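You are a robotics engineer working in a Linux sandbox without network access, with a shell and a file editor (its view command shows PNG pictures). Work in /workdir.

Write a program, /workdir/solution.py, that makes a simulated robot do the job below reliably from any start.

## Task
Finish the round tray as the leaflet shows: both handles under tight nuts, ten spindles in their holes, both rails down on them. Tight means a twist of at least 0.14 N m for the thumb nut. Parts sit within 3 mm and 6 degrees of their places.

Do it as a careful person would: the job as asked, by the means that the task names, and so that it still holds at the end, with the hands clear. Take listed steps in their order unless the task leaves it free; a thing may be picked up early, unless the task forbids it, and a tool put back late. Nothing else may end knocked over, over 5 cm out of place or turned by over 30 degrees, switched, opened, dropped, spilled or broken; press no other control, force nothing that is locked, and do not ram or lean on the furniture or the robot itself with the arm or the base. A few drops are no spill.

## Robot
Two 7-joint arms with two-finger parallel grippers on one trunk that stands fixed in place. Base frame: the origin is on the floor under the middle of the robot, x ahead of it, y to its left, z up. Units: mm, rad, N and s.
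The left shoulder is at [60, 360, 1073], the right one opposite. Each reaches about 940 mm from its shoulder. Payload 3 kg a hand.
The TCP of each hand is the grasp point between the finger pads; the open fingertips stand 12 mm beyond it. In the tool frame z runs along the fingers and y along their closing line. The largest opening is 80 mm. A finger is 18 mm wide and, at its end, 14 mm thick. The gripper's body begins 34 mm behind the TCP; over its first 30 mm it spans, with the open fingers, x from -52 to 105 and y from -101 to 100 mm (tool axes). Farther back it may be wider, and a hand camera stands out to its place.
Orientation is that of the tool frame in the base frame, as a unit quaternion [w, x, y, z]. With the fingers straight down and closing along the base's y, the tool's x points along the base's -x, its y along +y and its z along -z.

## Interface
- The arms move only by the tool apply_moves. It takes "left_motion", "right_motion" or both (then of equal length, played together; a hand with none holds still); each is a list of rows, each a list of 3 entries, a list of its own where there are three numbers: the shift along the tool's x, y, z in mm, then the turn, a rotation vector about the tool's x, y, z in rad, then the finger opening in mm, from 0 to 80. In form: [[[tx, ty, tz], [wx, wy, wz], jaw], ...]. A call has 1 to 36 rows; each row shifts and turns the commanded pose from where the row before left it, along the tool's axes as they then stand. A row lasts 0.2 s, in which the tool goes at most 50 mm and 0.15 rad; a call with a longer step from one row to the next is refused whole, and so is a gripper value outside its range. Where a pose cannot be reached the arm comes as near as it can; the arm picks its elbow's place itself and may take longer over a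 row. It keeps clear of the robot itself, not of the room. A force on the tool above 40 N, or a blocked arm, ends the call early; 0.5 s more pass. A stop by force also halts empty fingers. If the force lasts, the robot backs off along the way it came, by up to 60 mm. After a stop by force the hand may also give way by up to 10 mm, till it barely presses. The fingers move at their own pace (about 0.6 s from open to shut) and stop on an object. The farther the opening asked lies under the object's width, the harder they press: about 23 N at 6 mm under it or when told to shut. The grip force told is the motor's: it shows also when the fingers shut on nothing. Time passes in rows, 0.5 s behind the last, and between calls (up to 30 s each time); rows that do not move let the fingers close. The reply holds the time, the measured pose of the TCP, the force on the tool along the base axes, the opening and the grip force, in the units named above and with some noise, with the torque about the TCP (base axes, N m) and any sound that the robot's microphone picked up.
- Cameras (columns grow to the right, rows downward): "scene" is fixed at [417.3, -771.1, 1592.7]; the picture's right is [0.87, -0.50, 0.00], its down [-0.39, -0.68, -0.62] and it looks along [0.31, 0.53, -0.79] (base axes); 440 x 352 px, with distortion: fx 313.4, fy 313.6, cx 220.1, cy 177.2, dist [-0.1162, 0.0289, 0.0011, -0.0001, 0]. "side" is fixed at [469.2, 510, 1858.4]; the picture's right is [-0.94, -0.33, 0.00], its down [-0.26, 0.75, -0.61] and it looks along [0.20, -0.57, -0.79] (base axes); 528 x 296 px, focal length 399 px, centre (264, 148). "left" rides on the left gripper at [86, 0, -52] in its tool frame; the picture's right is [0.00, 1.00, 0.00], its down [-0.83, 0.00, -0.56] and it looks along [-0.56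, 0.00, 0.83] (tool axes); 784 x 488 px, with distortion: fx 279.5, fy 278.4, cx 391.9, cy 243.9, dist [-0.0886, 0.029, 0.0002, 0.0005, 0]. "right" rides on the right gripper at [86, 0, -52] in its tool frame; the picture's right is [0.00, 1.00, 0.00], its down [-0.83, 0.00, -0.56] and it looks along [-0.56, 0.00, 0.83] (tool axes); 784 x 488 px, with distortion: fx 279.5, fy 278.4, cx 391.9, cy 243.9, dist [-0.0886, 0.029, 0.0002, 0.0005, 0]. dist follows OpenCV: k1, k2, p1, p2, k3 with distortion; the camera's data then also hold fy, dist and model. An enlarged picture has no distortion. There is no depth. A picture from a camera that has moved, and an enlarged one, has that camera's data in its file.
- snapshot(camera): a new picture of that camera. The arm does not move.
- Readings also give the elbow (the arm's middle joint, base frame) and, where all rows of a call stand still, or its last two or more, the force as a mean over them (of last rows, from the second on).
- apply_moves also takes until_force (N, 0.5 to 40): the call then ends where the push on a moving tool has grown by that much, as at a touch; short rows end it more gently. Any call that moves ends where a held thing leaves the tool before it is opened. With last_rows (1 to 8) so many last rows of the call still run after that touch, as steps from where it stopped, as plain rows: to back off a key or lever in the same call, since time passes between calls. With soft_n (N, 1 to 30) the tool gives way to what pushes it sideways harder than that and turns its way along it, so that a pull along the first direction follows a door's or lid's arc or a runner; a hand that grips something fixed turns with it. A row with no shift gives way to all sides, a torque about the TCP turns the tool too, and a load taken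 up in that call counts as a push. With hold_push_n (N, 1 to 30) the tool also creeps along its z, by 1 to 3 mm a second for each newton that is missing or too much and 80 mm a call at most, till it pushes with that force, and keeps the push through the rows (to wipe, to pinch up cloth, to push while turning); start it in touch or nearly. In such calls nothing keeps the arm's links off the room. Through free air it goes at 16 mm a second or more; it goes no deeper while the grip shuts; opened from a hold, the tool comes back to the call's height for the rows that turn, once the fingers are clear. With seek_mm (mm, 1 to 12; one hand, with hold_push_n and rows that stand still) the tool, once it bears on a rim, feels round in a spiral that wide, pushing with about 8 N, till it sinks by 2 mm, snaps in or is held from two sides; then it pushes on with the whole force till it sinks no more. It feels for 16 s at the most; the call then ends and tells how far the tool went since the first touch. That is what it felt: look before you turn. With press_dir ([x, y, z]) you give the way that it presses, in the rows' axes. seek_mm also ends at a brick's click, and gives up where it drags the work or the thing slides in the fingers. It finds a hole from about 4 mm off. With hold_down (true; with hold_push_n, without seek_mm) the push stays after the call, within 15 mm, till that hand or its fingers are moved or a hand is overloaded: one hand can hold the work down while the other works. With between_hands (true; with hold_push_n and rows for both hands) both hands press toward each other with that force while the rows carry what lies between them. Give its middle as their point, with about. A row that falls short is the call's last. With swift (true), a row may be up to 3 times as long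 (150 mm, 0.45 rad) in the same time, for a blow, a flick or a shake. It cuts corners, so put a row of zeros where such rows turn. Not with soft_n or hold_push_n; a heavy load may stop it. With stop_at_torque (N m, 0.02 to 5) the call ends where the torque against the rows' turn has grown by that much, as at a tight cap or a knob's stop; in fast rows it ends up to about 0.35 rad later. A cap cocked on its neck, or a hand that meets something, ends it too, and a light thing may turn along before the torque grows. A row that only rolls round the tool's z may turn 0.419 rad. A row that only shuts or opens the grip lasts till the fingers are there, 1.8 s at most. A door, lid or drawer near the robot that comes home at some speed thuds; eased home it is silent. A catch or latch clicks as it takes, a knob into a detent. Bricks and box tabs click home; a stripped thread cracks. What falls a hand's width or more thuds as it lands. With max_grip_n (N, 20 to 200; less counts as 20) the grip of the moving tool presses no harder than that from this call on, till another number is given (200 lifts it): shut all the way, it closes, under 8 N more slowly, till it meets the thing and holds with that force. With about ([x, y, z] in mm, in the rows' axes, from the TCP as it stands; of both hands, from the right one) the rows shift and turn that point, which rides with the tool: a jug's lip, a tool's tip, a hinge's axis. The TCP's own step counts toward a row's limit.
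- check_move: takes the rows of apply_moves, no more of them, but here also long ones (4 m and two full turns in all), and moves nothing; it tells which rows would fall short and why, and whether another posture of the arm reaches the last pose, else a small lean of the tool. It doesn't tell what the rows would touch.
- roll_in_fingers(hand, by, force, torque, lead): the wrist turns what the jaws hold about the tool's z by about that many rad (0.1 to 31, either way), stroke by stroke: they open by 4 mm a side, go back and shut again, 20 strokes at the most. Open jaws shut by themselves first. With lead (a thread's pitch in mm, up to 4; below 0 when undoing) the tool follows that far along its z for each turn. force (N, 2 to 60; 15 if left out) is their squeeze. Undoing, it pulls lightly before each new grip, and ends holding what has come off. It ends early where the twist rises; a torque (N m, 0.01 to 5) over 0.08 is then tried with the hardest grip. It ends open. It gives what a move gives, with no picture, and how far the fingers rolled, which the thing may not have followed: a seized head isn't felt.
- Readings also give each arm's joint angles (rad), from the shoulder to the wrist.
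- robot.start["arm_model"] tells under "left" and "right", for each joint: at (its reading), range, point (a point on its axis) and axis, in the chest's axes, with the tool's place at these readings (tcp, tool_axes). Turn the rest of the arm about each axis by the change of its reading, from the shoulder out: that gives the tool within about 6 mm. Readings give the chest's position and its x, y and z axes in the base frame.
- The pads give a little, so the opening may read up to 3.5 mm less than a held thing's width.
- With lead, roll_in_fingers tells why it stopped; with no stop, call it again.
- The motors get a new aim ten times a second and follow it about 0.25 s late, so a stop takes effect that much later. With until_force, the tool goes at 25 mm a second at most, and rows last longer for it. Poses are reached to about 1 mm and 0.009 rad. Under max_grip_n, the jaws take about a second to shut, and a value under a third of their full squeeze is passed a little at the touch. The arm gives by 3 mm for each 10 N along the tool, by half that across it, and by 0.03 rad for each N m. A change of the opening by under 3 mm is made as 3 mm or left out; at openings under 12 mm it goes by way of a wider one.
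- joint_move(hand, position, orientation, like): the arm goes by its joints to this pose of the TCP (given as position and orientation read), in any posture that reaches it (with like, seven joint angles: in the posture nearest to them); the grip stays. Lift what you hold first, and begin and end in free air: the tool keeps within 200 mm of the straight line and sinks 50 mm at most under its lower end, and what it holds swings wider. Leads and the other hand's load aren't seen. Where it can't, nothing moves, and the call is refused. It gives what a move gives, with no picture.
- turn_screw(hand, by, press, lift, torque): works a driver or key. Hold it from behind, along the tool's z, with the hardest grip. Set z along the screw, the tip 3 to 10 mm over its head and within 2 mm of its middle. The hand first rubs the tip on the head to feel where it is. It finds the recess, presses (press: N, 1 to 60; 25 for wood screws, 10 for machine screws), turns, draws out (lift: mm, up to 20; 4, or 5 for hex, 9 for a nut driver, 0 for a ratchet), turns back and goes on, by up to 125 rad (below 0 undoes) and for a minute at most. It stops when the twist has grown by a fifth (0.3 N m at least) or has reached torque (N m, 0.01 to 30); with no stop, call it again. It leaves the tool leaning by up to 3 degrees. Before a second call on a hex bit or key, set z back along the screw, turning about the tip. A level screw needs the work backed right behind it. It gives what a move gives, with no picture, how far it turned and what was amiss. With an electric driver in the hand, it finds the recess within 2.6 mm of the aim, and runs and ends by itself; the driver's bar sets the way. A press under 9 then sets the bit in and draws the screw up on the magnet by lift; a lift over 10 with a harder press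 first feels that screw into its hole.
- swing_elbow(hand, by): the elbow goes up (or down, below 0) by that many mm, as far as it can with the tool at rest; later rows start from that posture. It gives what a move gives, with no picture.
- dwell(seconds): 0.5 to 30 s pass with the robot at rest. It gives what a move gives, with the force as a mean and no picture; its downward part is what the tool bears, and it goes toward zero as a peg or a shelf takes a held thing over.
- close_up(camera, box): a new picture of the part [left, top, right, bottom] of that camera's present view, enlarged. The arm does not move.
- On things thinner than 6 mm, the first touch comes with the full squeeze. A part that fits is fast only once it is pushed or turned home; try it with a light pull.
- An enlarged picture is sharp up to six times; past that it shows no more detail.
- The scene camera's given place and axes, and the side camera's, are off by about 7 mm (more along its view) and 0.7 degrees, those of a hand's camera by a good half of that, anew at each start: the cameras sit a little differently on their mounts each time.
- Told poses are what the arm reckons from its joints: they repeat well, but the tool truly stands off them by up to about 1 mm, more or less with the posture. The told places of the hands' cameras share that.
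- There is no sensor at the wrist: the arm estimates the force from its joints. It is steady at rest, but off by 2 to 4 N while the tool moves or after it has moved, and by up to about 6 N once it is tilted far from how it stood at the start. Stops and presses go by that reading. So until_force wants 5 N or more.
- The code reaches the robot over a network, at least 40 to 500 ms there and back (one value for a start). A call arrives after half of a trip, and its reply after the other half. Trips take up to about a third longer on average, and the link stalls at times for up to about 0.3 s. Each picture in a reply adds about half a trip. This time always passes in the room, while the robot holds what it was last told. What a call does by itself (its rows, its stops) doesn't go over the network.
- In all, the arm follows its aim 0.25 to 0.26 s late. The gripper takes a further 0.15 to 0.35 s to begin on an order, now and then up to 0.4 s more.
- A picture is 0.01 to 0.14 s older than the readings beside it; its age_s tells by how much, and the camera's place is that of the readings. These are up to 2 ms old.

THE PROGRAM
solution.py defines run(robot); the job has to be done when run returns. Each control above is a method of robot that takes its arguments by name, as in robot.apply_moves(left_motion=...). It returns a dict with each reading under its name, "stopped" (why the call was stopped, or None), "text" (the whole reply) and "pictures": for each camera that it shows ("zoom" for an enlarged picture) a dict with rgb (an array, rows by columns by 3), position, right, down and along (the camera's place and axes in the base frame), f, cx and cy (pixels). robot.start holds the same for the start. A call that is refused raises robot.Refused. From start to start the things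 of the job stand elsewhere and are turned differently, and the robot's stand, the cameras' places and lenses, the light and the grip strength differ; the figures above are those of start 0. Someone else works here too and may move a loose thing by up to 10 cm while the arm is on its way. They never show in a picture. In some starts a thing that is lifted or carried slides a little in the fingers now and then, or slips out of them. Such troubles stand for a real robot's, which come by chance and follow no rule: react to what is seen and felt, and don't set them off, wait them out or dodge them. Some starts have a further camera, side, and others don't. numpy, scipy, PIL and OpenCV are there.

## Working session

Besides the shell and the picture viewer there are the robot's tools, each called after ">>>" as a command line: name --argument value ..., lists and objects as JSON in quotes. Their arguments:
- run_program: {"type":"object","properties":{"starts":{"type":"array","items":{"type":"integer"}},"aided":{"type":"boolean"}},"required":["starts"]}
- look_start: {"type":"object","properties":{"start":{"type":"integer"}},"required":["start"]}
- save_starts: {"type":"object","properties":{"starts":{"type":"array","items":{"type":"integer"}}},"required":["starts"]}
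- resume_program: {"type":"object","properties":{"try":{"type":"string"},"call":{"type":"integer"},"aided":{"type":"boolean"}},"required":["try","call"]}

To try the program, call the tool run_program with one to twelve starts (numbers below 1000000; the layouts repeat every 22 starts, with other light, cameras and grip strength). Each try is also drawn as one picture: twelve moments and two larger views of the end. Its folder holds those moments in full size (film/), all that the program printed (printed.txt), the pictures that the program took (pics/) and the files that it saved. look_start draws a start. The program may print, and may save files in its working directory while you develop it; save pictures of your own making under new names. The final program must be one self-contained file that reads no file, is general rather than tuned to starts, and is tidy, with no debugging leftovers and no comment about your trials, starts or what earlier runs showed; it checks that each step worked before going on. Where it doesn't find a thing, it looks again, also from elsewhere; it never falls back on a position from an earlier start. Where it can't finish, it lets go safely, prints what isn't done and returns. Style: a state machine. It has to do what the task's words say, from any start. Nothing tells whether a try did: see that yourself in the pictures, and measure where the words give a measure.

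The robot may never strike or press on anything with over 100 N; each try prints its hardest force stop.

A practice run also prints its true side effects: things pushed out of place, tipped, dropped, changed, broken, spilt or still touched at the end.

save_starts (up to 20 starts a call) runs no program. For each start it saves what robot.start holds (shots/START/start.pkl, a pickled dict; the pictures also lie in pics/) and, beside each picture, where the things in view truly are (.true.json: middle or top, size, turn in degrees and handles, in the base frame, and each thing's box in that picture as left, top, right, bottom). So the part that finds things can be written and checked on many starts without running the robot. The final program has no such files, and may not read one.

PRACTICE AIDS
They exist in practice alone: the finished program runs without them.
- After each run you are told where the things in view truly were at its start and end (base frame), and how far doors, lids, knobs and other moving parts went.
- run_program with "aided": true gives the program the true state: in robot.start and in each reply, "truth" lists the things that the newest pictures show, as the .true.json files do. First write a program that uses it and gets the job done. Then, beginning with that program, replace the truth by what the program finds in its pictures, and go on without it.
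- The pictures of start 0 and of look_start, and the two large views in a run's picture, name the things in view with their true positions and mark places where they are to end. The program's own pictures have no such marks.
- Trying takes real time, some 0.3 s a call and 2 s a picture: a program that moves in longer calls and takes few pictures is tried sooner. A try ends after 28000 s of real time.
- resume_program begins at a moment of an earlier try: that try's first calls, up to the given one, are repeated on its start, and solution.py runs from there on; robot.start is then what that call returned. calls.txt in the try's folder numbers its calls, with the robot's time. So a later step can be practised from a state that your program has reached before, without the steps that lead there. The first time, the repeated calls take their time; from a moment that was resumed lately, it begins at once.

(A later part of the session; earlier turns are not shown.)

```bash
cd /workdir; cat dev/src/3_parts.py dev/src/4_arm.py
```

```text
# ---------------------------------------------------------------- the kit

DARK, PALE = (-0.33, -0.34, -0.33), (0.33, 0.34, 0.33)
TEAL, BRASS, PIN = (-1.0, 0.4, 0.0), (0.35, 0.0, -1.0), (0.6, 0.0, -1.0)

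# The tray's own frame lies in the middle of its top, with x toward the far row of holes.
TRAY_RADIUS, TRAY_HEIGHT, HOLE_RING, STUD_HEIGHT = 160.0, 39.5, 143.0, 16.0
ROW = np.radians([-40, -20, 0, 20, 40])
HOLES = [(side * HOLE_RING * np.cos(angle), side * HOLE_RING * np.sin(angle)) for side in (1, -1) for angle in ROW]
HOLE = ring(4.25, 0, 24)
TRAY_EDGE = [(ring(TRAY_RADIUS, 0, 200), PALE)]


def turned(profile, tone):
    return [(np.vstack([ring(*lower), ring(*upper)]), tone) for lower, upper in zip(profile, profile[1:])]


def spindle_shape(held):
    """About its middle, along z. Where it rests, its lower pin is in a hole and its upper one hardly shows."""
    def both_ends(profile, upper, lower):
        return turned(profile, upper), turned([(r, -z) for r, z in profile], lower)

    head, foot = both_ends([(8, 0), (7.7, 4.6), (5.0, 10.2), (8, 12), (8, 17)], TEAL, TEAL)
    upper_pin, lower_pin = both_ends([(4, 17), (4, 26.4), (2.85, 28)], PIN if held else None, None)
    return Shape(head + foot + upper_pin + (lower_pin if held else []))


def handle_shape():
    """From the middle between its feet, along x."""
    solids = [(np.vstack([ring(10.9, z, 32, (side * x, 0)) for z in (0, 2.5) for x in (36, 59)]), DARK)
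              for side in (1, -1)]
    path = [(34, 2.5, 0)] + [(15 + 19 * np.cos(a), 14.3 + 19 * np.sin(a), a) for a in np.linspace(0, np.pi / 2, 5)]
    path += [(-x, z, np.pi - a) for x, z, a in path[::-1]]
    hoops = [carry(pose(turn([0, -a, 0]), (x, 0, z)), ring(5, 0, 16)) for x, z, a in path]
    solids += [(np.vstack(pair), DARK) for pair in zip(hoops, hoops[1:])]
    return Shape(solids, [(ring(3.75, 2.5, 24, (side * 58, 0)), PALE) for side in (1, -1)])


def rail_shape():
    """From under its middle hole, with x out of the bend."""
    def at(angle, radius=HOLE_RING):
        return radius * np.cos(angle) - HOLE_RING, radius * np.sin(angle)

    angles = np.radians(np.linspace(-42, 42, 17))
    cuts = [np.array([(*at(a, HOLE_RING + w), z) for w in (-9.9, 9.9) for z in (0.7, 13.3)]) for a in angles]
    solids = [(np.vstack(pair), DARK) for pair in zip(cuts, cuts[1:])]
    solids += [(np.vstack([ring(9.9, z, 32, at(a)) for z in (0.7, 13.3)]), DARK) for a in angles[[0, -1]]]
    return Shape(solids, [(ring(4.7, 13.5, 24, at(a)), DARK) for a in ROW])


def nut_shape():
    """From its underside, along z."""
    return Shape(turned([(7.3, 0), (7, 2), (7, 4.5), (10.2, 7.5), (10.2, 17.3), (7, 20), (1, 21)], BRASS))


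def ramp(value, low, high):
    return np.clip((value - low) / (high - low), 0, 1)


def ratio(rgb, upper, lower):
    return np.log((rgb[..., upper] + 8) / (rgb[..., lower] + 8))


def white(rgb):
    return rgb[..., 2] / 255


def dark(rgb):
    green = cv2.GaussianBlur(rgb[..., 1], (0, 0), 1) + 1
    return ramp(green / cv2.morphologyEx(green, cv2.MORPH_CLOSE, np.ones((61, 61))), 0.8, 0.45)


def teal(rgb):
    return ramp(ratio(rgb, 1, 0), 0.0, 0.25) * ramp(ratio(rgb, 2, 1), -0.4, -0.25)


def brass(rgb):
    yellow = cv2.GaussianBlur(np.minimum(ratio(rgb, 0, 2), ratio(rgb, 1, 2)), (0, 0), 1)
    yellower = ramp(cv2.morphologyEx(yellow, cv2.MORPH_TOPHAT, np.ones((61, 61))), 0.2, 0.5)
    return cv2.morphologyEx(yellower, cv2.MORPH_CLOSE, np.ones((9, 9)))


def every(degrees, span=360):
    return np.radians(np.arange(0, span, degrees))


@dataclass(eq=False)
class Grip:
    tool: np.ndarray        # in the part's axes
    width: float            # the opening that is read when it holds
    jaw: float              # the opening with which the part is approached and let go
    dislike: float


def pinches(middle, pitches, width, jaw, dislike=0.0, pad=(0, 0)):
    """Grips that pitch about the closing line of a tool's pose, and hold with that point (x, z) of the pads."""
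    return [Grip(middle @ nudge([0, 0, 0, 0, pitch, 0]) @ flat(-pad[0], 0, -pad[1]), width, jaw, dislike)
            for pitch in pitches]


def flush(middle, width, jaw):
    """Grips with either edge of the pads, for a part that has come to rest against something."""
    return [grip for side in (5.5, -5.5) for grip in pinches(middle, [0], width, jaw, 3.0, pad=(side, 9.5))]


def slanting(height, width, jaw):
    """Grips across a lying part at a slant, for where the hand has no room square to it."""
    across = tool_at((0, 0, height), 0) @ nudge([0, 0, 0, 0, np.pi / 2, 0])
    return [grip for slant in (0.35, -0.35, 0.7, -0.7) for grip in pinches(
        across @ flat(0, 0, 0, slant), (0, 0.3, -0.3), width, jaw + 18 * abs(slant), 4 + 4 * abs(slant), pad=(0, 9.5))]


@dataclass(eq=False)
class Kind:
    name: str
    shape: Shape            # as it shows where it rests
    held: Shape             # as it shows in the air
    tint: object            # tells for each pixel how like the part's colour it is
    sure: float             # the share of its outline that must be borne out
    rest: tuple             # how it is laid out: a pose, the turns that differ, and the levels over the table
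    tumbles: list           # the same for the ways in which it may lie after a fall
    apart: float            # the least distance between two of them
    alike: list             # the turns that leave it the same
    grips: list             # those for taking it as it is laid out
    rescues: list           # those for taking it after a fall
    stances: list           # the tilts at which it may be set down, each with a slack
    entry: float            # how far over its seat it first meets it
    wobble: tuple           # how far it is apt to shift in the fingers, ahead and down, and to roll and pitch

    def __post_init__(self):
        self.clouds = [cloud for cloud, tone in self.shape.solids if tone is not None]
        self.within = np.array([cloud.mean(0) for cloud in self.clouds])

    def middle(self, where):
        points = np.vstack(self.held.clouds(where))
        return (points.min(0) + points.max(0)) / 2

    def bottom(self, where):
        return np.vstack(self.held.clouds(where))[:, 2].min()

    def stencils(self, rest, turns, levels):
        """For each turn and level: its pose, the middles of its solids, and points close round its footprint."""
        footprint = np.full((300, 300), 255, np.uint8)
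        for cloud in self.clouds:
            corners = (carry(rest, cloud)[:, :2] + 150).round().astype(np.int32)
            cv2.fillConvexPoly(footprint, cv2.convexHull(corners), 0)
        grown = (cv2.distanceTransform(footprint, cv2.DIST_L2, 5) < 6).astype(np.uint8)
        border = cv2.findContours(grown, cv2.RETR_EXTERNAL, cv2.CHAIN_APPROX_NONE)[0][0][:, 0] - 150.0
        border = border[::max(len(border) // 20, 8)]
        middles = carry(rest, self.within)
        nearest = norm(border[:, None] - middles[None, :, :2], axis=2).argmin(1)
        around = carry(inv(rest), np.column_stack([border, middles[nearest, 2]]))
        return [(flat(0, 0, level, yaw) @ rest, self.within, around) for level in levels for yaw in turns]


def tipped(about_x, about_y, height):
    return pose(turn([about_x, about_y, 0]), (0, 0, height))


BOARD, HOLDER = 9.0, 21.0
LEVELS, ANY_LEVEL = (0.0, BOARD, HOLDER, TRAY_HEIGHT), np.arange(0, 55, 7)
ROUND = [flat(0, 0, 0, yaw) for yaw in every(15)]
NUT_WIDTH, NUT_JAW = 19.3, 31.0
SLIGHT, STEEP = sorted(np.arange(-11, 12) * 0.06, key=abs), np.arange(-22, 23) * 0.08
ENDWISE, ACROSS = tipped(np.pi / 2, 0, 0), np.pi / 2 + np.arange(-3, 4) * 0.15

HANDLE = Kind(
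    'handle', handle_shape(), handle_shape(), dark, sure=0.72, apart=25, entry=15,
    wobble=(1, 0.3, 0.04, 0.03), rest=(flat(0, 0, 0), every(5, 180), LEVELS),
    tumbles=[(lying, every(8), ANY_LEVEL)
             for lying in (flat(0, 0, 0), tipped(0, 0.45, 20), tipped(0.6, 0, 6), tipped(1.75, 0, 10.9))],
    alike=[flat(0, 0, 0), flat(0, 0, 0, np.pi)],
    grips=pinches(tool_at((0, 0, 26.5), 0), SLIGHT, 9.4, 26),
    rescues=pinches(tool_at((0, 0, 19), np.pi / 2), STEEP[abs(STEEP) > 0.7], 77, 80, pad=(-5.5, 7.8))
    + [grip for roll in STEEP[::2]
       for grip in pinches(tool_at((0, 0, 33.3), 0, (0, roll)), (0, -0.3, 0.3), 9.4, 20, pad=(0, 10))],
    stances=[(0, 0.45), (1.75, 0.2)])
NUT = Kind(
    'nut', nut_shape(), nut_shape(), brass, sure=0.65, apart=18, entry=4.8, wobble=(1, 0.3, 0.005, 0.015),
    rest=(flat(0, 0, 0), [0], LEVELS),
    tumbles=[(flat(0, 0, 0), [0], LEVELS), (tipped(np.pi, 0, 21), [0], LEVELS),
             (tipped(np.pi / 2, 0, 10.2), every(30), LEVELS)],
    alike=ROUND,
    grips=pinches(tool_at((0, 0, 17), 0), SLIGHT, NUT_WIDTH, NUT_JAW),
    rescues=pinches(tool_at((0, 0, 14), 0), STEEP, NUT_WIDTH, NUT_JAW, pad=(-3, 8))
    + pinches(tool_at((0, 0, 12), 0), ACROSS, NUT_WIDTH, 27, 2.0, pad=(0, 9.5))
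    + pinches(tool_at((0, 0, 9.5), 0), np.pi + np.arange(-6, 7) * 0.15, NUT_WIDTH, 27, 2.0, pad=(0, 9.5))
    + pinches(raised(ENDWISE, 10.5), [0], 20.3, NUT_JAW, pad=(0, 8)) + flush(raised(ENDWISE, 10.5), 20.3, 28)
    + flush(tool_at((0, 0, 14), 0), NUT_WIDTH, 27) + flush(flat(0, 0, 9.5), NUT_WIDTH, 27) + slanting(10.5, 21, 24),
    stances=[(0, 0.27), (np.pi / 2, 0.25), (np.pi, 0.1)])
SPINDLE = Kind(
    'spindle', spindle_shape(False), spindle_shape(True), teal, sure=0.75, apart=15, entry=11,
    wobble=(2.5, 2.5, 0.005, 0.06), rest=(flat(0, 0, 17), [0], [HOLDER]),
    tumbles=[(flat(0, 0, 17), [0], ANY_LEVEL), (tipped(np.pi / 2, 0, 8), every(15, 180), ANY_LEVEL)],
    alike=ROUND + [alike @ tipped(np.pi, 0, 0) for alike in ROUND],
    grips=pinches(tool_at((0, 0, 12), 0), SLIGHT, 15.1, 28),
    rescues=pinches(tool_at((0, 0, 10), 0), STEEP, 15.1, 28, pad=(-5.5, 7.8))
    + [grip for z in (0, 14) for grip in pinches(tool_at((0, 0, z), 0), ACROSS, 15.1, 24, 2.0, pad=(0, 9.5))]
    + pinches(ENDWISE, [0], 55.3, 66, 2.0, pad=(0, 7.8)) + flush(ENDWISE, 55.3, 64) + slanting(0, 16, 24),
    stances=[(np.pi / 2, 0.06)])
RAIL_GRIPS = [grip for a, side in product(np.radians([0, -10, 10, -20, 20]), (1, -1)) for grip in pinches(
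    tool_at((HOLE_RING * (np.cos(a) - 1), HOLE_RING * np.sin(a), 15.5), a + side * np.pi / 2),
    SLIGHT, 20.2, 32, 2 * abs(a))]
RAIL = Kind(
    'rail', rail_shape(), rail_shape(), dark, sure=0.76, apart=22, entry=11, wobble=(1, 0.3, 0.007, 0.03),
    rest=(flat(0, 0, 0), every(4), LEVELS),
    tumbles=[(flat(0, 0, 0), every(6), np.arange(0, 92, 7))],
    alike=[flat(0, 0, 0)], grips=RAIL_GRIPS, rescues=[], stances=[(0, 0.06)])
KINDS = (HANDLE, NUT, SPINDLE, RAIL)

NUT_SET_ON, NUT_DOWN, PITCH, NUT_TWIST = 10.0, 4.0, 1.0, 0.145


@dataclass(eq=False)
class Part:
    kind: Kind
    pose: np.ndarray

    @property
    def at(self):
        return self.pose[:3, 3]


@dataclass(eq=False)
class Seat:
    name: str
    kind: Kind
    place: np.ndarray       # in the tray's frame
    filled: bool = False
    done: bool = False
    tries: int = 0
    bias: float = None      # by how much the camera overrates the height of its nut


def board_under(points, margins, height):
    """Points on the top of an oblong board that stands out by two margins round some things, the long way first."""
    middle, size, degrees = cv2.minAreaRect(np.float32(points)[:, :2].copy())
    halves = np.array(size) / 2 + (margins if size[0] > size[1] else margins[::-1])
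    top = block(*(np.linspace(-half, half, int(half / 2.5)) for half in halves), [height])
    return carry(flat(*middle, 0, np.radians(degrees)), top)


def leaflet():
    """The seats in the order in which the leaflet fills them."""
    sides = (('left', 122), ('right', -122))
    seats = [Seat(f'{side} handle', HANDLE, flat(0, y, 0)) for side, y in sides]
    seats += [Seat(f'{row} {side} nut', NUT, flat(x, y, NUT_SET_ON))
              for row, x in (('near', -58), ('far', 58)) for side, y in sides]
    for row, holes, yaw in (('far', HOLES[:5], 0), ('near', HOLES[5:], np.pi)):
        seats += [Seat(f'{row} spindle {k + 1}', SPINDLE, flat(*hole, 17)) for k, hole in enumerate(holes)]
        seats.append(Seat(f'{row} rail', RAIL, flat(*holes[2], 34, yaw)))
    return seats


# ---------------------------------------------------------------- the arm

class Arm:
    """One arm. It keeps track of the commanded pose and turns goals into rows."""

    def __init__(self, robot, side):
        self.robot, self.side, self.jaw = robot, side, 80.0
        self.read(robot.start)

    def read(self, reply, aim=None):
        w, x, y, z = reply[self.side + '_orientation']
        self.tool = pose(Rotation.from_quat([x, y, z, w]).as_matrix(), reply[self.side + '_position'])
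        self.width = reply[self.side + '_width']
        self.stopped = reply['stopped']
        self.astray = aim is not None and (bool(self.stopped) or norm(offset(aim, self.tool)[:3]) > 4)
        self.aim = self.tool if aim is None or self.astray else aim @ nudge(0.4 * offset(aim, self.tool))

    def play(self, steps, jaws, **guard):
        """Plays steps (shift and turn) with their openings, one a row. Tells whether the arm got to the end."""
        for first in range(0, len(steps), 36):
            rows, aim = [], self.aim
            for step, jaw in zip(steps[first:first + 36], jaws[first:]):
                rows.append([step[:3].tolist(), step[3:].tolist(), float(jaw)])
                aim = aim @ nudge(step)
            self.jaw = rows[-1][2]
            self.read(self.robot.apply_moves(**{self.side + '_motion': rows}, **guard), aim)
            if self.astray:
                return False
        return True

    def move(self, *goals, step=30.0, jaw=None, rest=0, **guard):
        """Goes to the goals one after the other, along straight lines, and then rests for so many rows."""
        steps, aim = [], self.aim
        for goal in goals:
            for waypoint in between(aim, goal, step):
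                exact = offset(aim, waypoint)
                steps.append(np.concatenate([exact[:3].round(1), exact[3:].round(3)]))
                aim = aim @ nudge(steps[-1])
        steps += [np.zeros(6)] * rest
        return self.play(steps, [self.jaw if jaw is None else jaw] * len(steps), **guard)

    def set_jaw(self, jaw, **guard):
        return self.move(jaw=jaw, rest=2, **guard)


# ---------------------------------------------------------------- choosing how to hold

FINGERTIPS, FINGERS = 13.0, slice(6)


@cache
def hand_boxes(jaw):
    """The hand in the tool's axes, as the low and the high corners of boxes."""
    half = jaw / 2
    finger = [((-9.5, half, -11), (9.5, half + 14.5, FINGERTIPS)), ((-11, half + 5, -18), (11, half + 22, -11)),
              ((-12, half + 5, -34), (12, half + 26, -18))]
    other = [((x0, -y1, z0), (x1, -y0, z1)) for (x0, y0, z0), (x1, y1, z1) in finger]
    body, back = ((-20, -105, -112), (20, 105, -34)), ((-52, -18, -100), (-20, 18, -45))
    camera, wrist = ((20, -15, -100), (105, 15, -49)), ((-48, -90, -260), (48, 90, -105))
    return np.array([*finger, *other, body, back, camera, wrist], float)


def lowest(tool, jaw, boxes=slice(None)):
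    """The height of the hand's lowest point."""
    return tool[2, 3] + (hand_boxes(jaw)[boxes] * tool[2, :3]).min(1).sum(1).min()


def stretch(tool):
    """How far the arm is stretched, from the shoulder to the wrist."""
    way = tool[:3, 3] - 207 * tool[:3, 2] - SHOULDER
    along = way @ tool[:3, 2]
    return np.hypot(along, norm(way - along * tool[:3, 2]) - 88)


def strain(tool):
    """How awkward a pose is for the arm: endless where it is out of reach."""
    length = stretch(tool)
    if length > 706 or tool[2, 2] > -np.cos(1.0):
        return np.inf
    yaw, lean = yaw_and_lean(tool)
    roll = yaw - bearing(tool[:3, 3])
    if not -1.9 < roll < 3.55:
        return np.inf
    return 4 * norm(lean) + 3 * min(tool[2, 0], 0) ** 2 + 0.05 * abs(roll - 1.5) + 0.06 * max(length - 694, 0)


def crowding(tool, jaw, obstacles, target):
    """How close the hand comes to the obstacles on its way down, and how much they hide the target."""
    boxes = hand_boxes(jaw)
    points = carry(inv(tool), np.vstack([obstacles[obstacles[:, 2] > tool[2, 3] - 70 + rise] - rise * UP
                                         for rise in (0, 15, 30, 50)]))[:, None]
    gap = norm(np.maximum(np.maximum(boxes[:, 0] - points, points - boxes[:, 1]), 0), axis=2).min(initial=50)
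    if gap < 1.5:
        return np.inf
    sight = carry(raised(tool, 20), CAMERA[:3, 3]) - target
    along = (obstacles - target) @ sight / norm(sight)
    beside = norm(np.cross(obstacles - target, sight / norm(sight)), axis=1)[along > 12].min(initial=50)
    return 0.025 * max(11 - gap, 0) ** 2 + 0.1 * max(12 - beside, 0)


@dataclass(eq=False)
class Plan:
    cost: float = np.inf
    grip: Grip = None
    start: np.ndarray = None    # the part's pose, as the grip counts it
    seat: Seat = None           # the seat that it goes to, if any
    goal: np.ndarray = None     # its turn in that seat, or else the pose in which it is set down


class Planner:
    """Chooses how to take a part and where to bring it. It shuns the poses in which the tool has missed."""

    def __init__(self, part, obstacles, table, misses, push):
        self.part, self.kind, self.floor = part, part.kind, part.kind.bottom(part.pose)
        self.obstacles, self.table, self.misses, self.push = obstacles, table, misses, push

    def round_about(self, point, floor):
        """The obstacles near a point, without the floor right under it."""
        distances = norm(self.obstacles - point, axis=1)
        return self.obstacles[(distances < 220) & ((self.obstacles[:, 2] > floor + 3) | (distances > 55))]

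    def best(self, poses, grip, near, floor, push=0.0, bound=np.inf):
        """The cost and the index of that pose of the part which suits a grip best."""
        options = [(strain(flat(push, 0, 0) @ tool), index, tool)
                   for index, tool in enumerate(where @ grip.tool for where in poses)
                   if lowest(tool, grip.jaw, FINGERS) > floor + 1.5 and lowest(tool, grip.jaw) > self.table + 1.5]
        best = bound, None
        for cost, index, tool in sorted(options):
            if cost < best[0]:
                misses = sum(norm((tool - miss)[:3] * (1, 1, 1, 0.03)) < 0.7 for miss in self.misses)
                cost += crowding(tool, grip.jaw, near, carry(tool, (0, 0, 10))) + (4 * misses if misses < 3 else np.inf)
                best = (cost, index) if cost < best[0] else best
        return best

    def taking(self, grip):
        starts = [self.part.pose @ alike for alike in self.kind.alike]
        cost, index = self.best(starts, grip, self.round_about(self.part.at, self.floor), self.floor, self.push)
        return Plan() if index is None else Plan(cost + grip.dislike, grip, starts[index])

    def holding(self):
        """The best plan that only takes hold."""
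        return min(map(self.taking, self.kind.grips), key=lambda plan: plan.cost)

    def seating(self, grips, tray, seats):
        """The best plan that ends in one of the seats."""
        best = Plan()
        for grip in grips:
            lean = np.pi - tilt(grip.tool)
            plan = self.taking(grip) if lean < 1 and 4 * lean + grip.dislike < best.cost else Plan()
            for seat in seats if plan.cost < best.cost else ():
                goals = [tray @ seat.place @ alike for alike in self.kind.alike]
                near = self.round_about(goals[0][:3, 3], -np.inf)
                cost, index = self.best(goals, grip, near, self.table, bound=best.cost - plan.cost)
                if index is not None:
                    best = Plan(plan.cost + cost, grip, plan.start, seat, self.kind.alike[index])
        return best

    def staging(self, spots):
        """The best plan that sets the part down on one of the spots, the earlier the better, upright if it can."""
        best = Plan()
        plans = sorted(map(self.taking, self.kind.grips + self.kind.rescues), key=lambda plan: plan.cost)
        for rank, spot in enumerate(spots):
            near = self.round_about(spot, spot[2])
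            standing = near[near[:, 2] > spot[2] + 3, :2]
            for plan in plans:
                for dislike, stance in self.stances(plan.grip) if plan.cost < best.cost else ():
                    spare = best.cost - plan.cost - dislike - rank
                    goals = [flat(*spot, yaw) @ stance for yaw in every(30) if spare > 0]
                    goals = [goal for goal in goals if self.suits(goal, standing)]
                    cost, index = self.best(goals, plan.grip, near, spot[2], bound=spare)
                    if index is not None:
                        best = Plan(plan.cost + dislike + rank + cost, plan.grip, plan.start, None, goals[index])
        return best

    def stances(self, grip):
        """The poses, over the origin, in which the part can be let go, each after how much that is disliked."""
        for lean, (angle, slack) in product(np.arange(-12, 13) * 0.08, self.kind.stances):
            where = tool_at((0, 0, 0), 0, (lean, 0)) @ inv(grip.tool)
            if abs(tilt(where) - angle) < slack:
                foot = np.array([*self.kind.middle(where)[:2], self.kind.bottom(where)])
                yield 10 * angle + 6 * abs(tilt(where) - angle), flat(*-foot) @ where

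    def suits(self, goal, standing):
        """Whether the part has room in this pose. If it lies, its top must face the robot, or it can't be raised."""
        return ((abs(goal[2, 2]) > 0.7 or goal[0, 2] < -0.9)
                and norm(standing[:, None] - carry(goal, self.kind.within)[:, :2], axis=2).min(initial=50) > 24)
```

```bash
cd /workdir; sed -n 1,400p dev/src/5_job.py
```

```text
# ---------------------------------------------------------------- the job

class State(Enum):
    PARK_LEFT = auto()
    FIND_TRAY = auto()
    CALIBRATE = auto()
    CHOOSE = auto()
    SEARCH = auto()
    SLIDE_TRAY = auto()
    PICK = auto()
    SLIDE_HOLDER = auto()
    LIFT = auto()
    SET_DOWN = auto()
    PLACE = auto()
    CHECK = auto()
    RUN_DOWN = auto()
    TIGHTEN = auto()
    INSPECT = auto()
    LEAVE = auto()


LOOKOUTS = [(620, -300), (560, 0), (560, -600), (420, -300)]
STATIONS = [(-70, 280), (-20, -300), (0, 0), (0, 150), (0, -150), (-60, -500), (-140, 400)]
SPOTS = [(0, 0, 0), (50, 0, 0), (0, 50, 0), (0, -50, 0), (-50, 0, 0), (-100, 0, 0)]
DETOURS = [(-110, -65, 0), (0, -65, 0)]
MOST_TRIES, MOST_STEPS = 10, 600
RAIL_GAP, STROKE = 1.0, 0.72
FALL = PITCH * STROKE / np.pi


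class Job:
    """Each state is a method that does one step, checks it, and returns the next state."""

    def __init__(self, robot):
        self.robot, self.arm = robot, Arm(robot, 'right')
        self.mount = np.zeros(6)
        self.tray = self.home = None
        self.seats, self.loose = leaflet(), []
        self.rows = self.seats[6:12], self.seats[12:]
        self.holder = self.board = np.zeros((0, 3))
        self.seat = self.part = self.plan = self.hold = None
        self.leads, self.misses, self.searches = [], [], 0
        self.tray_slid, self.holder_slid = np.zeros(3), np.zeros(3)
        self.shift = self.anchor = None
        self.slides = self.detour = self.inspections = 0

    def run(self):
        state, steps = State.PARK_LEFT, 0
        try:
            while state is not State.LEAVE and steps < MOST_STEPS:
                state, steps = getattr(self, state.name.lower())(), steps + 1
        except self.robot.Refused as refusal:
            print(f'The robot refused a call: {refusal}')
        self.leave()

    # ---- what is known

    @property
    def table(self):
        return self.tray[2, 3] - TRAY_HEIGHT

    def seated(self, but=None):
        return [Part(seat.kind, self.tray @ seat.place) for seat in self.seats if seat.filled and seat is not but]

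    def loose_of(self, kind):
        return [part for part in self.loose if part.kind is kind]

    def racked(self):
        """The spindles that stand in their holder."""
        return [part for part in self.loose_of(SPINDLE)
                if abs(part.pose[2, 2]) > 0.99 and abs(part.at[2] - self.table - HOLDER - 17) < 4]

    def on_tray(self, part):
        return norm((part.pose - self.tray)[:2, 3]) < TRAY_RADIUS and part.at[2] > self.tray[2, 3] - 8

    def missing(self, kind):
        return sum(seat.kind is kind and not seat.filled for seat in self.seats) - len(self.loose_of(kind))

    def tray_shape(self, rows, edge=()):
        """The tray with all that is seated on it. Its outline is that of the rows' holes and spindles, and the edge."""
        marks = [seat for row in rows for seat in row[:-1]]
        return Shape([(carry(seat.place, cloud), tone if seat in marks else None)
                      for seat in self.seats if seat.filled for cloud, tone in seat.kind.shape.solids],
                     [(HOLE + (*seat.place[:2, 3], 0), DARK) for seat in marks] + list(edge))

    def others(self, where):
        """The solids of the parts round the one at this pose."""
        return [cloud for part in self.loose + self.seated() if 8 < norm(part.at - where[:3, 3]) < 260
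                for cloud in part.kind.shape.clouds(part.pose)]

    def hiders(self, where):
        """What may hide a part at this pose."""
        board = carry(self.tray, np.vstack([ring(TRAY_RADIUS, z, 64) for z in (0, -12)]))
        return self.others(where) + ([board] if norm((where - self.tray)[:2, 3]) > TRAY_RADIUS else [])

    def obstacles(self, but):
        """Points on the tops of the tray and the boards, and on all parts but one."""
        clouds = [carry(self.tray, ring(radius, 0, int(radius * 1.2))) for radius in np.arange(5, TRAY_RADIUS + 1, 5)]
        clouds += [self.holder, self.board]
        for part in self.loose + self.seated():
            clouds += part.kind.held.clouds(part.pose) if norm(part.at - but.at) > 8 else []
        points = np.vstack(clouds)
        return points[np.unique((points / 2.5).round(), axis=0, return_index=True)[1]]

    # ---- looking

    def look(self):
        return View(self.robot.snapshot(camera='right')['pictures']['right'], self.mount, self.arm.width)

    def look_closer(self, view, point, half):
        """An enlarged picture of so many mm round a point, from where the view was taken."""
        size = np.array(view.rgb.shape[1::-1])
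        reach = np.clip(half * view.focal[0] / view.depth(point), 42, size[1] / 2 - 1) * size / size[1]
        middle = np.clip(view.project(point), reach, size - reach)
        box = [int(edge) for edge in (*(middle - reach), *(middle + reach))]
        return View(self.robot.close_up(camera='right', box=box)['pictures']['zoom'], self.mount, self.arm.width)

    def look_round(self, point, half=None):
        """Four views from over a point, or from as near to it as the arm reaches; enlarged, if half is given."""
        way = point[:2] - SHOULDER[:2]
        spot = [*(SHOULDER[:2] + way * np.clip(norm(way), 480, 770) / norm(way)), self.tray[2, 3] + 190]
        yaws = bearing(spot) + np.pi / 2 * np.arange(-1, 3)
        views = []
        for yaw in yaws if yaw_and_lean(self.arm.aim)[0] < yaws.mean() else yaws[::-1]:
            self.travel(tool_at(spot, yaw), jaw=80 if self.hold is None else None)
            view = self.look()
            views.append(view if half is None else self.look_closer(view, point, half))
        return views

    def in_hand(self, view):
        return [] if self.hold is None else self.part.kind.held.clouds(view.tool @ self.hold)

    def seek_tray(self, views, middle, levels):
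        """The tray's pose, roughly, from its pale rim and the dark of its holes and of what is seated on it."""
        cuts = Cuts(views, white, middle, 420, 4)
        rims = np.array([np.mean([ramp(cuts.mean_at([inner]) - cuts.mean_at([outer]), 0.02, 0.1)
                                  for inner, outer in zip(ring(155, z, 60), ring(165, z, 60))], axis=0)
                         for z in levels])
        level, *spot = np.unravel_index(rims.argmax(), rims.shape)
        if rims.max() < 0.55:
            return None
        marks = [(*hole, 0) for hole in HOLES] + [cloud.mean(0) for cloud, _ in self.tray_shape(()).solids]
        turns = [flat(*cuts.grid[tuple(spot)], levels[level], yaw) for yaw in every(1, 180) - np.pi / 2]
        places = np.array([carry(frame, marks) for frame in turns])
        spots = [cv2.GaussianBlur(dark(view.rgb).astype(np.float32), (0, 0), 4) for view in views]
        return turns[sum(sample(image, view.project(places)).sum(1) for image, view in zip(spots, views)).argmax()]

    def follow_tray(self, views, reach=3.0, rows=None):
        """Fits the tray where it was last seen. Tells whether it is still there."""
        hiders = self.in_hand(views[0]) + [cloud for part in self.loose for cloud in part.kind.shape.clouds(part.pose)]
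        guess = flat(*self.tray[:2, 3], self.home[2, 3], heading(self.tray))
        found, whole = fit(views, self.tray_shape(rows or self.rows, TRAY_EDGE), guess,
                           (reach, reach, 1.2, 0, 0, reach / 150), reach, hiders)
        _, marks = fit(views, self.tray_shape(rows or self.rows), found, np.zeros(6), 1.0, hiders)
        there = whole > 0.7 and marks > 0.55
        if there:
            self.tray = found
        return there

    def best_turn(self, views, tray):
        """The holes of a row are evenly spaced, so that a fit may be out by some holes. This sets it right."""
        shape = self.tray_shape(self.rows)
        return max((tray @ flat(0, 0, 0, angle) for angle in sorted(ROW, key=abs)),
                   key=lambda where: fit(views, shape, where, np.zeros(6), 1.0)[1])

    def follow_hole(self, view):
        """Sets the tray's place by the hole that is to be filled, since the spindles round it may lean."""
        hole = self.tray @ flat(*self.seat.place[:2, 3], 0)
        found, share = fit([view], Shape(rims=[(HOLE, DARK)]), hole, (1.5, 1.5, 0, 0, 0, 0), 2.0,
                           self.in_hand(view) + self.others(hole))
        if share > 0.8:
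            self.tray = flat(*(found - hole)[:3, 3]) @ self.tray

    def refind_tray(self):
        """Seeks the tray round its last place. One row has to do where the other has been upset."""
        last = self.tray
        for aside in ((0, 0, 0), (-90, 0, 0), (0, 120, 0), (0, -120, 0)):
            views = self.look_round(last[:3, 3] + aside)
            guesses = self.seek_tray(views, last[:3, 3], [last[2, 3]]), last
            for rows, self.tray in product((self.rows, self.rows[:1], self.rows[1:]), guesses):
                if self.tray is not None and self.follow_tray(views, 7.0, rows):
                    self.tray = self.best_turn(views, self.tray)
                    if self.follow_tray(views, 3.0, rows):
                        return True
        return False

    def refit(self, views, kind, guess, spread=(3, 3, 0.7, 0, 0, 0.05), doubt=1.0):
        """The best fit of a part near a guess, after its share."""
        hiders, best = self.hiders(guess), (0.0, guess)
        for reach in (4.0, 2.0, 7.0):
            found, share = fit(views, kind.shape, guess, spread, reach, hiders)
            best = (share, found) if share > best[0] else best
            if not kind.sure - doubt < best[0] < kind.sure + 0.12:
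                break
        return best

    def follow_part(self, views, part, doubt=0.2):
        """Fits a part where it was last seen. Tells whether it is still there."""
        share, found = self.refit(views, part.kind, part.pose)
        if share > part.kind.sure - doubt:
            part.pose = found
        return share > part.kind.sure - doubt

    def follow_hold(self, views):
        """Fits the held part, which may have slid or pivoted between the fingers."""
        tool, kind = views[0].tool, self.part.kind
        guess, hiders = tool @ self.hold, self.others(tool @ self.hold)
        about = flat(*tool[:3, 3], yaw_and_lean(tool)[0])
        forth, down, roll, pitch = kind.wobble
        starts = [(0, 0, tilt, (forth, 0.6, down, roll, pitch, 0.008), 2.5) for tilt in (0, 0.13, -0.13, 0.26, -0.26)]
        starts += [(ahead, drop, 0, (3, 1, 3, 2 * roll, 0.12, 0.04), 4.0)
                   for ahead in (0, 5, -5) for drop in (0, 3, 6, 10, 14, 18, -5)]
        best, share = guess, 0.0
        for ahead, drop, tilt, spread, reach in starts:
            start = about @ nudge([ahead, 0, -drop, 0, tilt, 0]) @ inv(about) @ guess
            found, other = fit(views, kind.held, start, spread, reach, hiders, about)
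            if other > share + 0.05:
                best, share = found, other
            if share > kind.sure + 0.14:
                break
        if share > kind.sure - 0.15:
            self.hold = inv(tool) @ best
        return share > kind.sure - 0.15

    def look_at_hold(self):
        views = [self.look()]
        if self.part.kind in (NUT, SPINDLE):
            views.append(self.look_closer(views[0], carry(views[0].tool, (0, 0, 12)), 30))
        return views

    def sits(self, views, seat):
        """Whether the views show a part in the seat."""
        goal = self.tray @ seat.place
        share, found = self.refit(views, seat.kind, goal, (1, 1, 2, 0.04, 0.04, 0.01))
        miss = offset(goal, found)
        return bool(share > seat.kind.sure - 0.15 and norm(miss[:3]) < 2.4 and norm(miss[3:5]) < 0.09)

    def review(self, views):
        """Notes which spindles and rails are in their seats. A rail over an empty seat has to come off again."""
        for row in self.rows:
            for seat in row[:-1]:
                seat.filled = seat.done = self.sits(views, seat)
            row[-1].filled = row[-1].done = all(seat.filled for seat in row) and self.sits(views, row[-1])

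    def is_new(self, kind, where, apart):
        return all(norm(part.at - where[:3, 3]) > apart for part in self.loose + self.seated() if part.kind is kind)

    def find(self, views, kind, middle):
        """Looks for missing parts of a kind that stand as they were laid out, but not where the tool has missed."""
        cuts = Cuts(views, kind.tint, middle, 300, 2.5)
        rest, turns, levels = kind.rest
        matches = [match for level in levels
                   for match in cuts.matches(kind.stencils(rest, turns, [self.table + level]), 0.48, kind.apart)]
        for guess, _ in sorted(matches, key=lambda match: -match[1])[:40]:
            missed = any(norm((miss - guess)[:2, 3]) < kind.apart for miss in self.misses)
            buried = norm((guess - self.tray)[:2, 3]) < TRAY_RADIUS and kind.bottom(guess) < self.tray[2, 3] - 15
            if self.missing(kind) > 0 and self.is_new(kind, guess, kind.apart) and not (missed or buried):
                share, found = self.refit(views, kind, guess, doubt=0.2)
                if share > kind.sure and self.is_new(kind, found, kind.apart / 2):
                    self.loose.append(Part(kind, found))

    def fit_fallen(self, views, kind, guess):
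        """The best fit of a part that may lie any way near a guess, after its share."""
        middle, hiders, fits = kind.middle(guess), self.hiders(guess), []
        if kind is NUT:
            rests = [flat(0, 0, 0, yaw) @ rest for rest, turns, _ in kind.tumbles for yaw in turns]
            starts, sway = [flat(*middle - kind.middle(rest)) @ rest for rest in rests], 0.0
        else:
            starts, sway = [swung(guess, way, middle) for way in [(0, 0, 0), *ring(0.35, 0, 4)]], 0.3
        for start in starts:
            rough, _ = fit(views, kind.shape, start, (5, 5, 6, sway, sway, 0.15), 7.0, hiders, flat(*middle))
            found, share = fit(views, kind.shape, rough, (3, 3, 3, sway / 3, sway / 3, 0.1), 3.0, hiders, flat(*middle))
            # Only its height tells whether a nut stands on its foot or on its head.
            afloat = abs(kind.bottom(found) - self.table - np.array(LEVELS)).min() if kind is NUT else 0
            fits.append((share - 0.025 * min(afloat, 3.5) - 0.001 * len(fits), share, found))
        _, share, found = max(fits, key=lambda result: result[0])
        if kind in (NUT, SPINDLE):
            found = flat(*found[:3, 3], np.arctan2(found[1, 2], found[0, 2])) @ tipped(0, tilt(found), 0)
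        return share, found

    def find_fallen(self, views, kind, middle):
        """Looks for missing parts of a kind that lie anyhow, and looks closely at the likeliest places."""
        known = [cloud for part in self.loose + self.seated() for cloud in part.kind.shape.clouds(part.pose)]
        cuts = Cuts(views, kind.tint, middle, 300, 2.5, known)
        matches = [match for rest, turns, levels in kind.tumbles for match in islice(
            cuts.matches(kind.stencils(rest, turns, self.table + np.array(levels)), 0.25, kind.apart), 12)]
        guesses = [guess for guess, _ in sorted(matches, key=lambda match: -match[1]) if self.is_new(kind, guess, 12)]
        fits = [self.fit_fallen(views, kind, guess) for guess in guesses[:10]]
        fits = [(share, found) for share, found in fits
                if share > kind.sure - 0.2 and cuts.shows(carry(found, kind.within)) > 0.45]
        examined = []
        for _, guess in sorted(fits, key=lambda result: -result[0]):
            point = kind.middle(guess)
            if self.missing(kind) > 0 and len(examined) < 4 and all(norm(point - at) > kind.apart for at in examined):
                examined.append(point)
                reach = norm(np.vstack(kind.held.clouds(guess)) - point, axis=1).max() + 12
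                share, found = self.fit_fallen(self.look_round(point, reach), kind, guess)
                if share > kind.sure - (0.2 if kind in (NUT, SPINDLE) else 0.05) and self.is_new(kind, found, 12):
                    self.loose.append(Part(kind, found))

    def find_cocked(self, views, seat):
        """Looks for a part that hangs askew on its seat."""
        kind, goal = seat.kind, self.tray @ seat.place
        corners = np.vstack(kind.shape.clouds(goal))
        foot = flat(*goal[:2, 3], corners[:, 2].min())
        tilt = min(10 / norm(corners[:, :2] - goal[:2, 3], axis=1).max(), 0.3)
        tilts = [(0, 0, 0), *ring(tilt, 0, 8)]
        guesses = [foot @ pose(turn(way), (0, 0, kind.entry * lift)) @ inv(foot) @ goal
                   for way in tilts for lift in (0.2, 0.7)]
        fits = [fit(views, kind.shape, guess, (2, 2, 3, tilt / 2, tilt / 2, 0.02), 4.0, self.hiders(goal))
                for guess in guesses]
        found, share = max(fits, key=lambda result: result[1])
        if share > kind.sure:
            self.loose.append(Part(kind, found))

    # ---- moving

    def cruising(self, tool, top):
        """The pose, raised till the hand and what it holds pass over the height top."""
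        held = [] if self.hold is None else self.part.kind.held.clouds(tool @ self.hold)
        bottom = min([lowest(tool, self.arm.jaw)] + [cloud[:, 2].min() for cloud in held])
        return raised(tool, max(top + 18 - bottom, 0))

    def travel(self, goal, jaw=None):
        """Goes up, and then over the goal. A part is carried no higher than its way needs."""
        top = self.tray[2, 3] + 76
        if self.hold is not None:
            way = np.linspace(self.arm.aim[:2, 3], goal[:2, 3], 20)
            points = self.obstacles(self.part)
            top = points[norm(points[:, None, :2] - way, axis=2).min(1) < 135, 2].max(initial=top - 76 + STUD_HEIGHT)
        over = self.cruising(self.arm.aim, top)
        if over[2, 3] > self.arm.aim[2, 3] + 3 and not self.arm.move(over, step=18):
            return False
        path = [self.cruising(tool, top) for tool in between(over, self.cruising(goal, top), 30)]
        return self.arm.move(*path, jaw=jaw, rest=3)

    def lower(self, goal, step=5.0, rest=2):
        return self.arm.move(goal, step=step, rest=rest, until_force=10)

    def holding(self):
        return abs(self.arm.width - self.plan.grip.width) < 3.0

    def take_hold(self):
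        """Looks twice on the way down to the chosen part, and shuts the fingers on it. Tells whether they hold it."""
        part, grip, arm = self.part, self.plan.grip, self.arm
        if (self.travel(part.pose @ grip.tool, jaw=grip.jaw) and self.follow_part([self.look()], part)
                and self.lower(backed(part.pose @ grip.tool, 30)) and self.follow_part([self.look()], part)
                and self.lower(backed(part.pose @ grip.tool, 20), rest=0)
                and self.lower(part.pose @ grip.tool, step=4)):
            arm.set_jaw(0)
            if self.holding():
                self.hold = nudge(offset(arm.tool, part.pose @ grip.tool) * (1, 0, 1, 0, 1, 0)) @ inv(grip.tool)
                return True
            arm.set_jaw(grip.jaw)
        self.misses.append(part.pose @ grip.tool)
        return False

    def let_go(self):
        self.arm.move(self.arm.tool, rest=1)
        self.arm.set_jaw(min(max(self.plan.grip.jaw, self.arm.width + 8), 80))
        self.hold = None

    def put_back(self):
        """Sets the held part down where it was taken."""
        goal = self.part.pose @ inv(self.hold)
        self.travel(goal)
        self.arm.move(goal, step=3, until_force=7)
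        self.let_go()

    def lose(self, where):
        """Gives up the chosen part and has it looked for again. A rail may also have upset its spindles."""
        if self.hold is not None:
            self.let_go()
        self.loose = [part for part in self.loose if part is not self.part]
        if self.part.kind is RAIL and norm((where - self.tray[:3, 3])[:2]) > 50:
            self.leads.append(self.tray[:3, 3])
        self.leads.append(where)
        return State.SEARCH

    def draw(self, slack):
        """Draws what is held along the table, and backs off to take the load off it. Returns the way gone."""
        start = self.arm.tool[:3, 3]
        self.arm.move(flat(*self.shift) @ self.arm.aim, step=3, rest=2, until_force=22)
        self.arm.move(flat(*-slack * self.shift / norm(self.shift)) @ self.arm.tool, rest=1)
        return (self.arm.tool[:3, 3] - start) * (1, 1, 0)

    def planner(self, part):
        push = 0.0 if self.shift is None else max(self.shift[0], 0)
        return Planner(part, self.obstacles(part), self.table, self.misses, push)

    def adopt(self, part, plan):
        """Makes a plan the current one, if it can be carried out."""
        if plan.grip is not None:
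            self.part, self.plan, part.pose, self.seat = part, plan, plan.start, plan.seat or self.seat
        return plan.grip is not None

    # ---- the states

    def park_left(self):
        left = Arm(self.robot, 'left')
```

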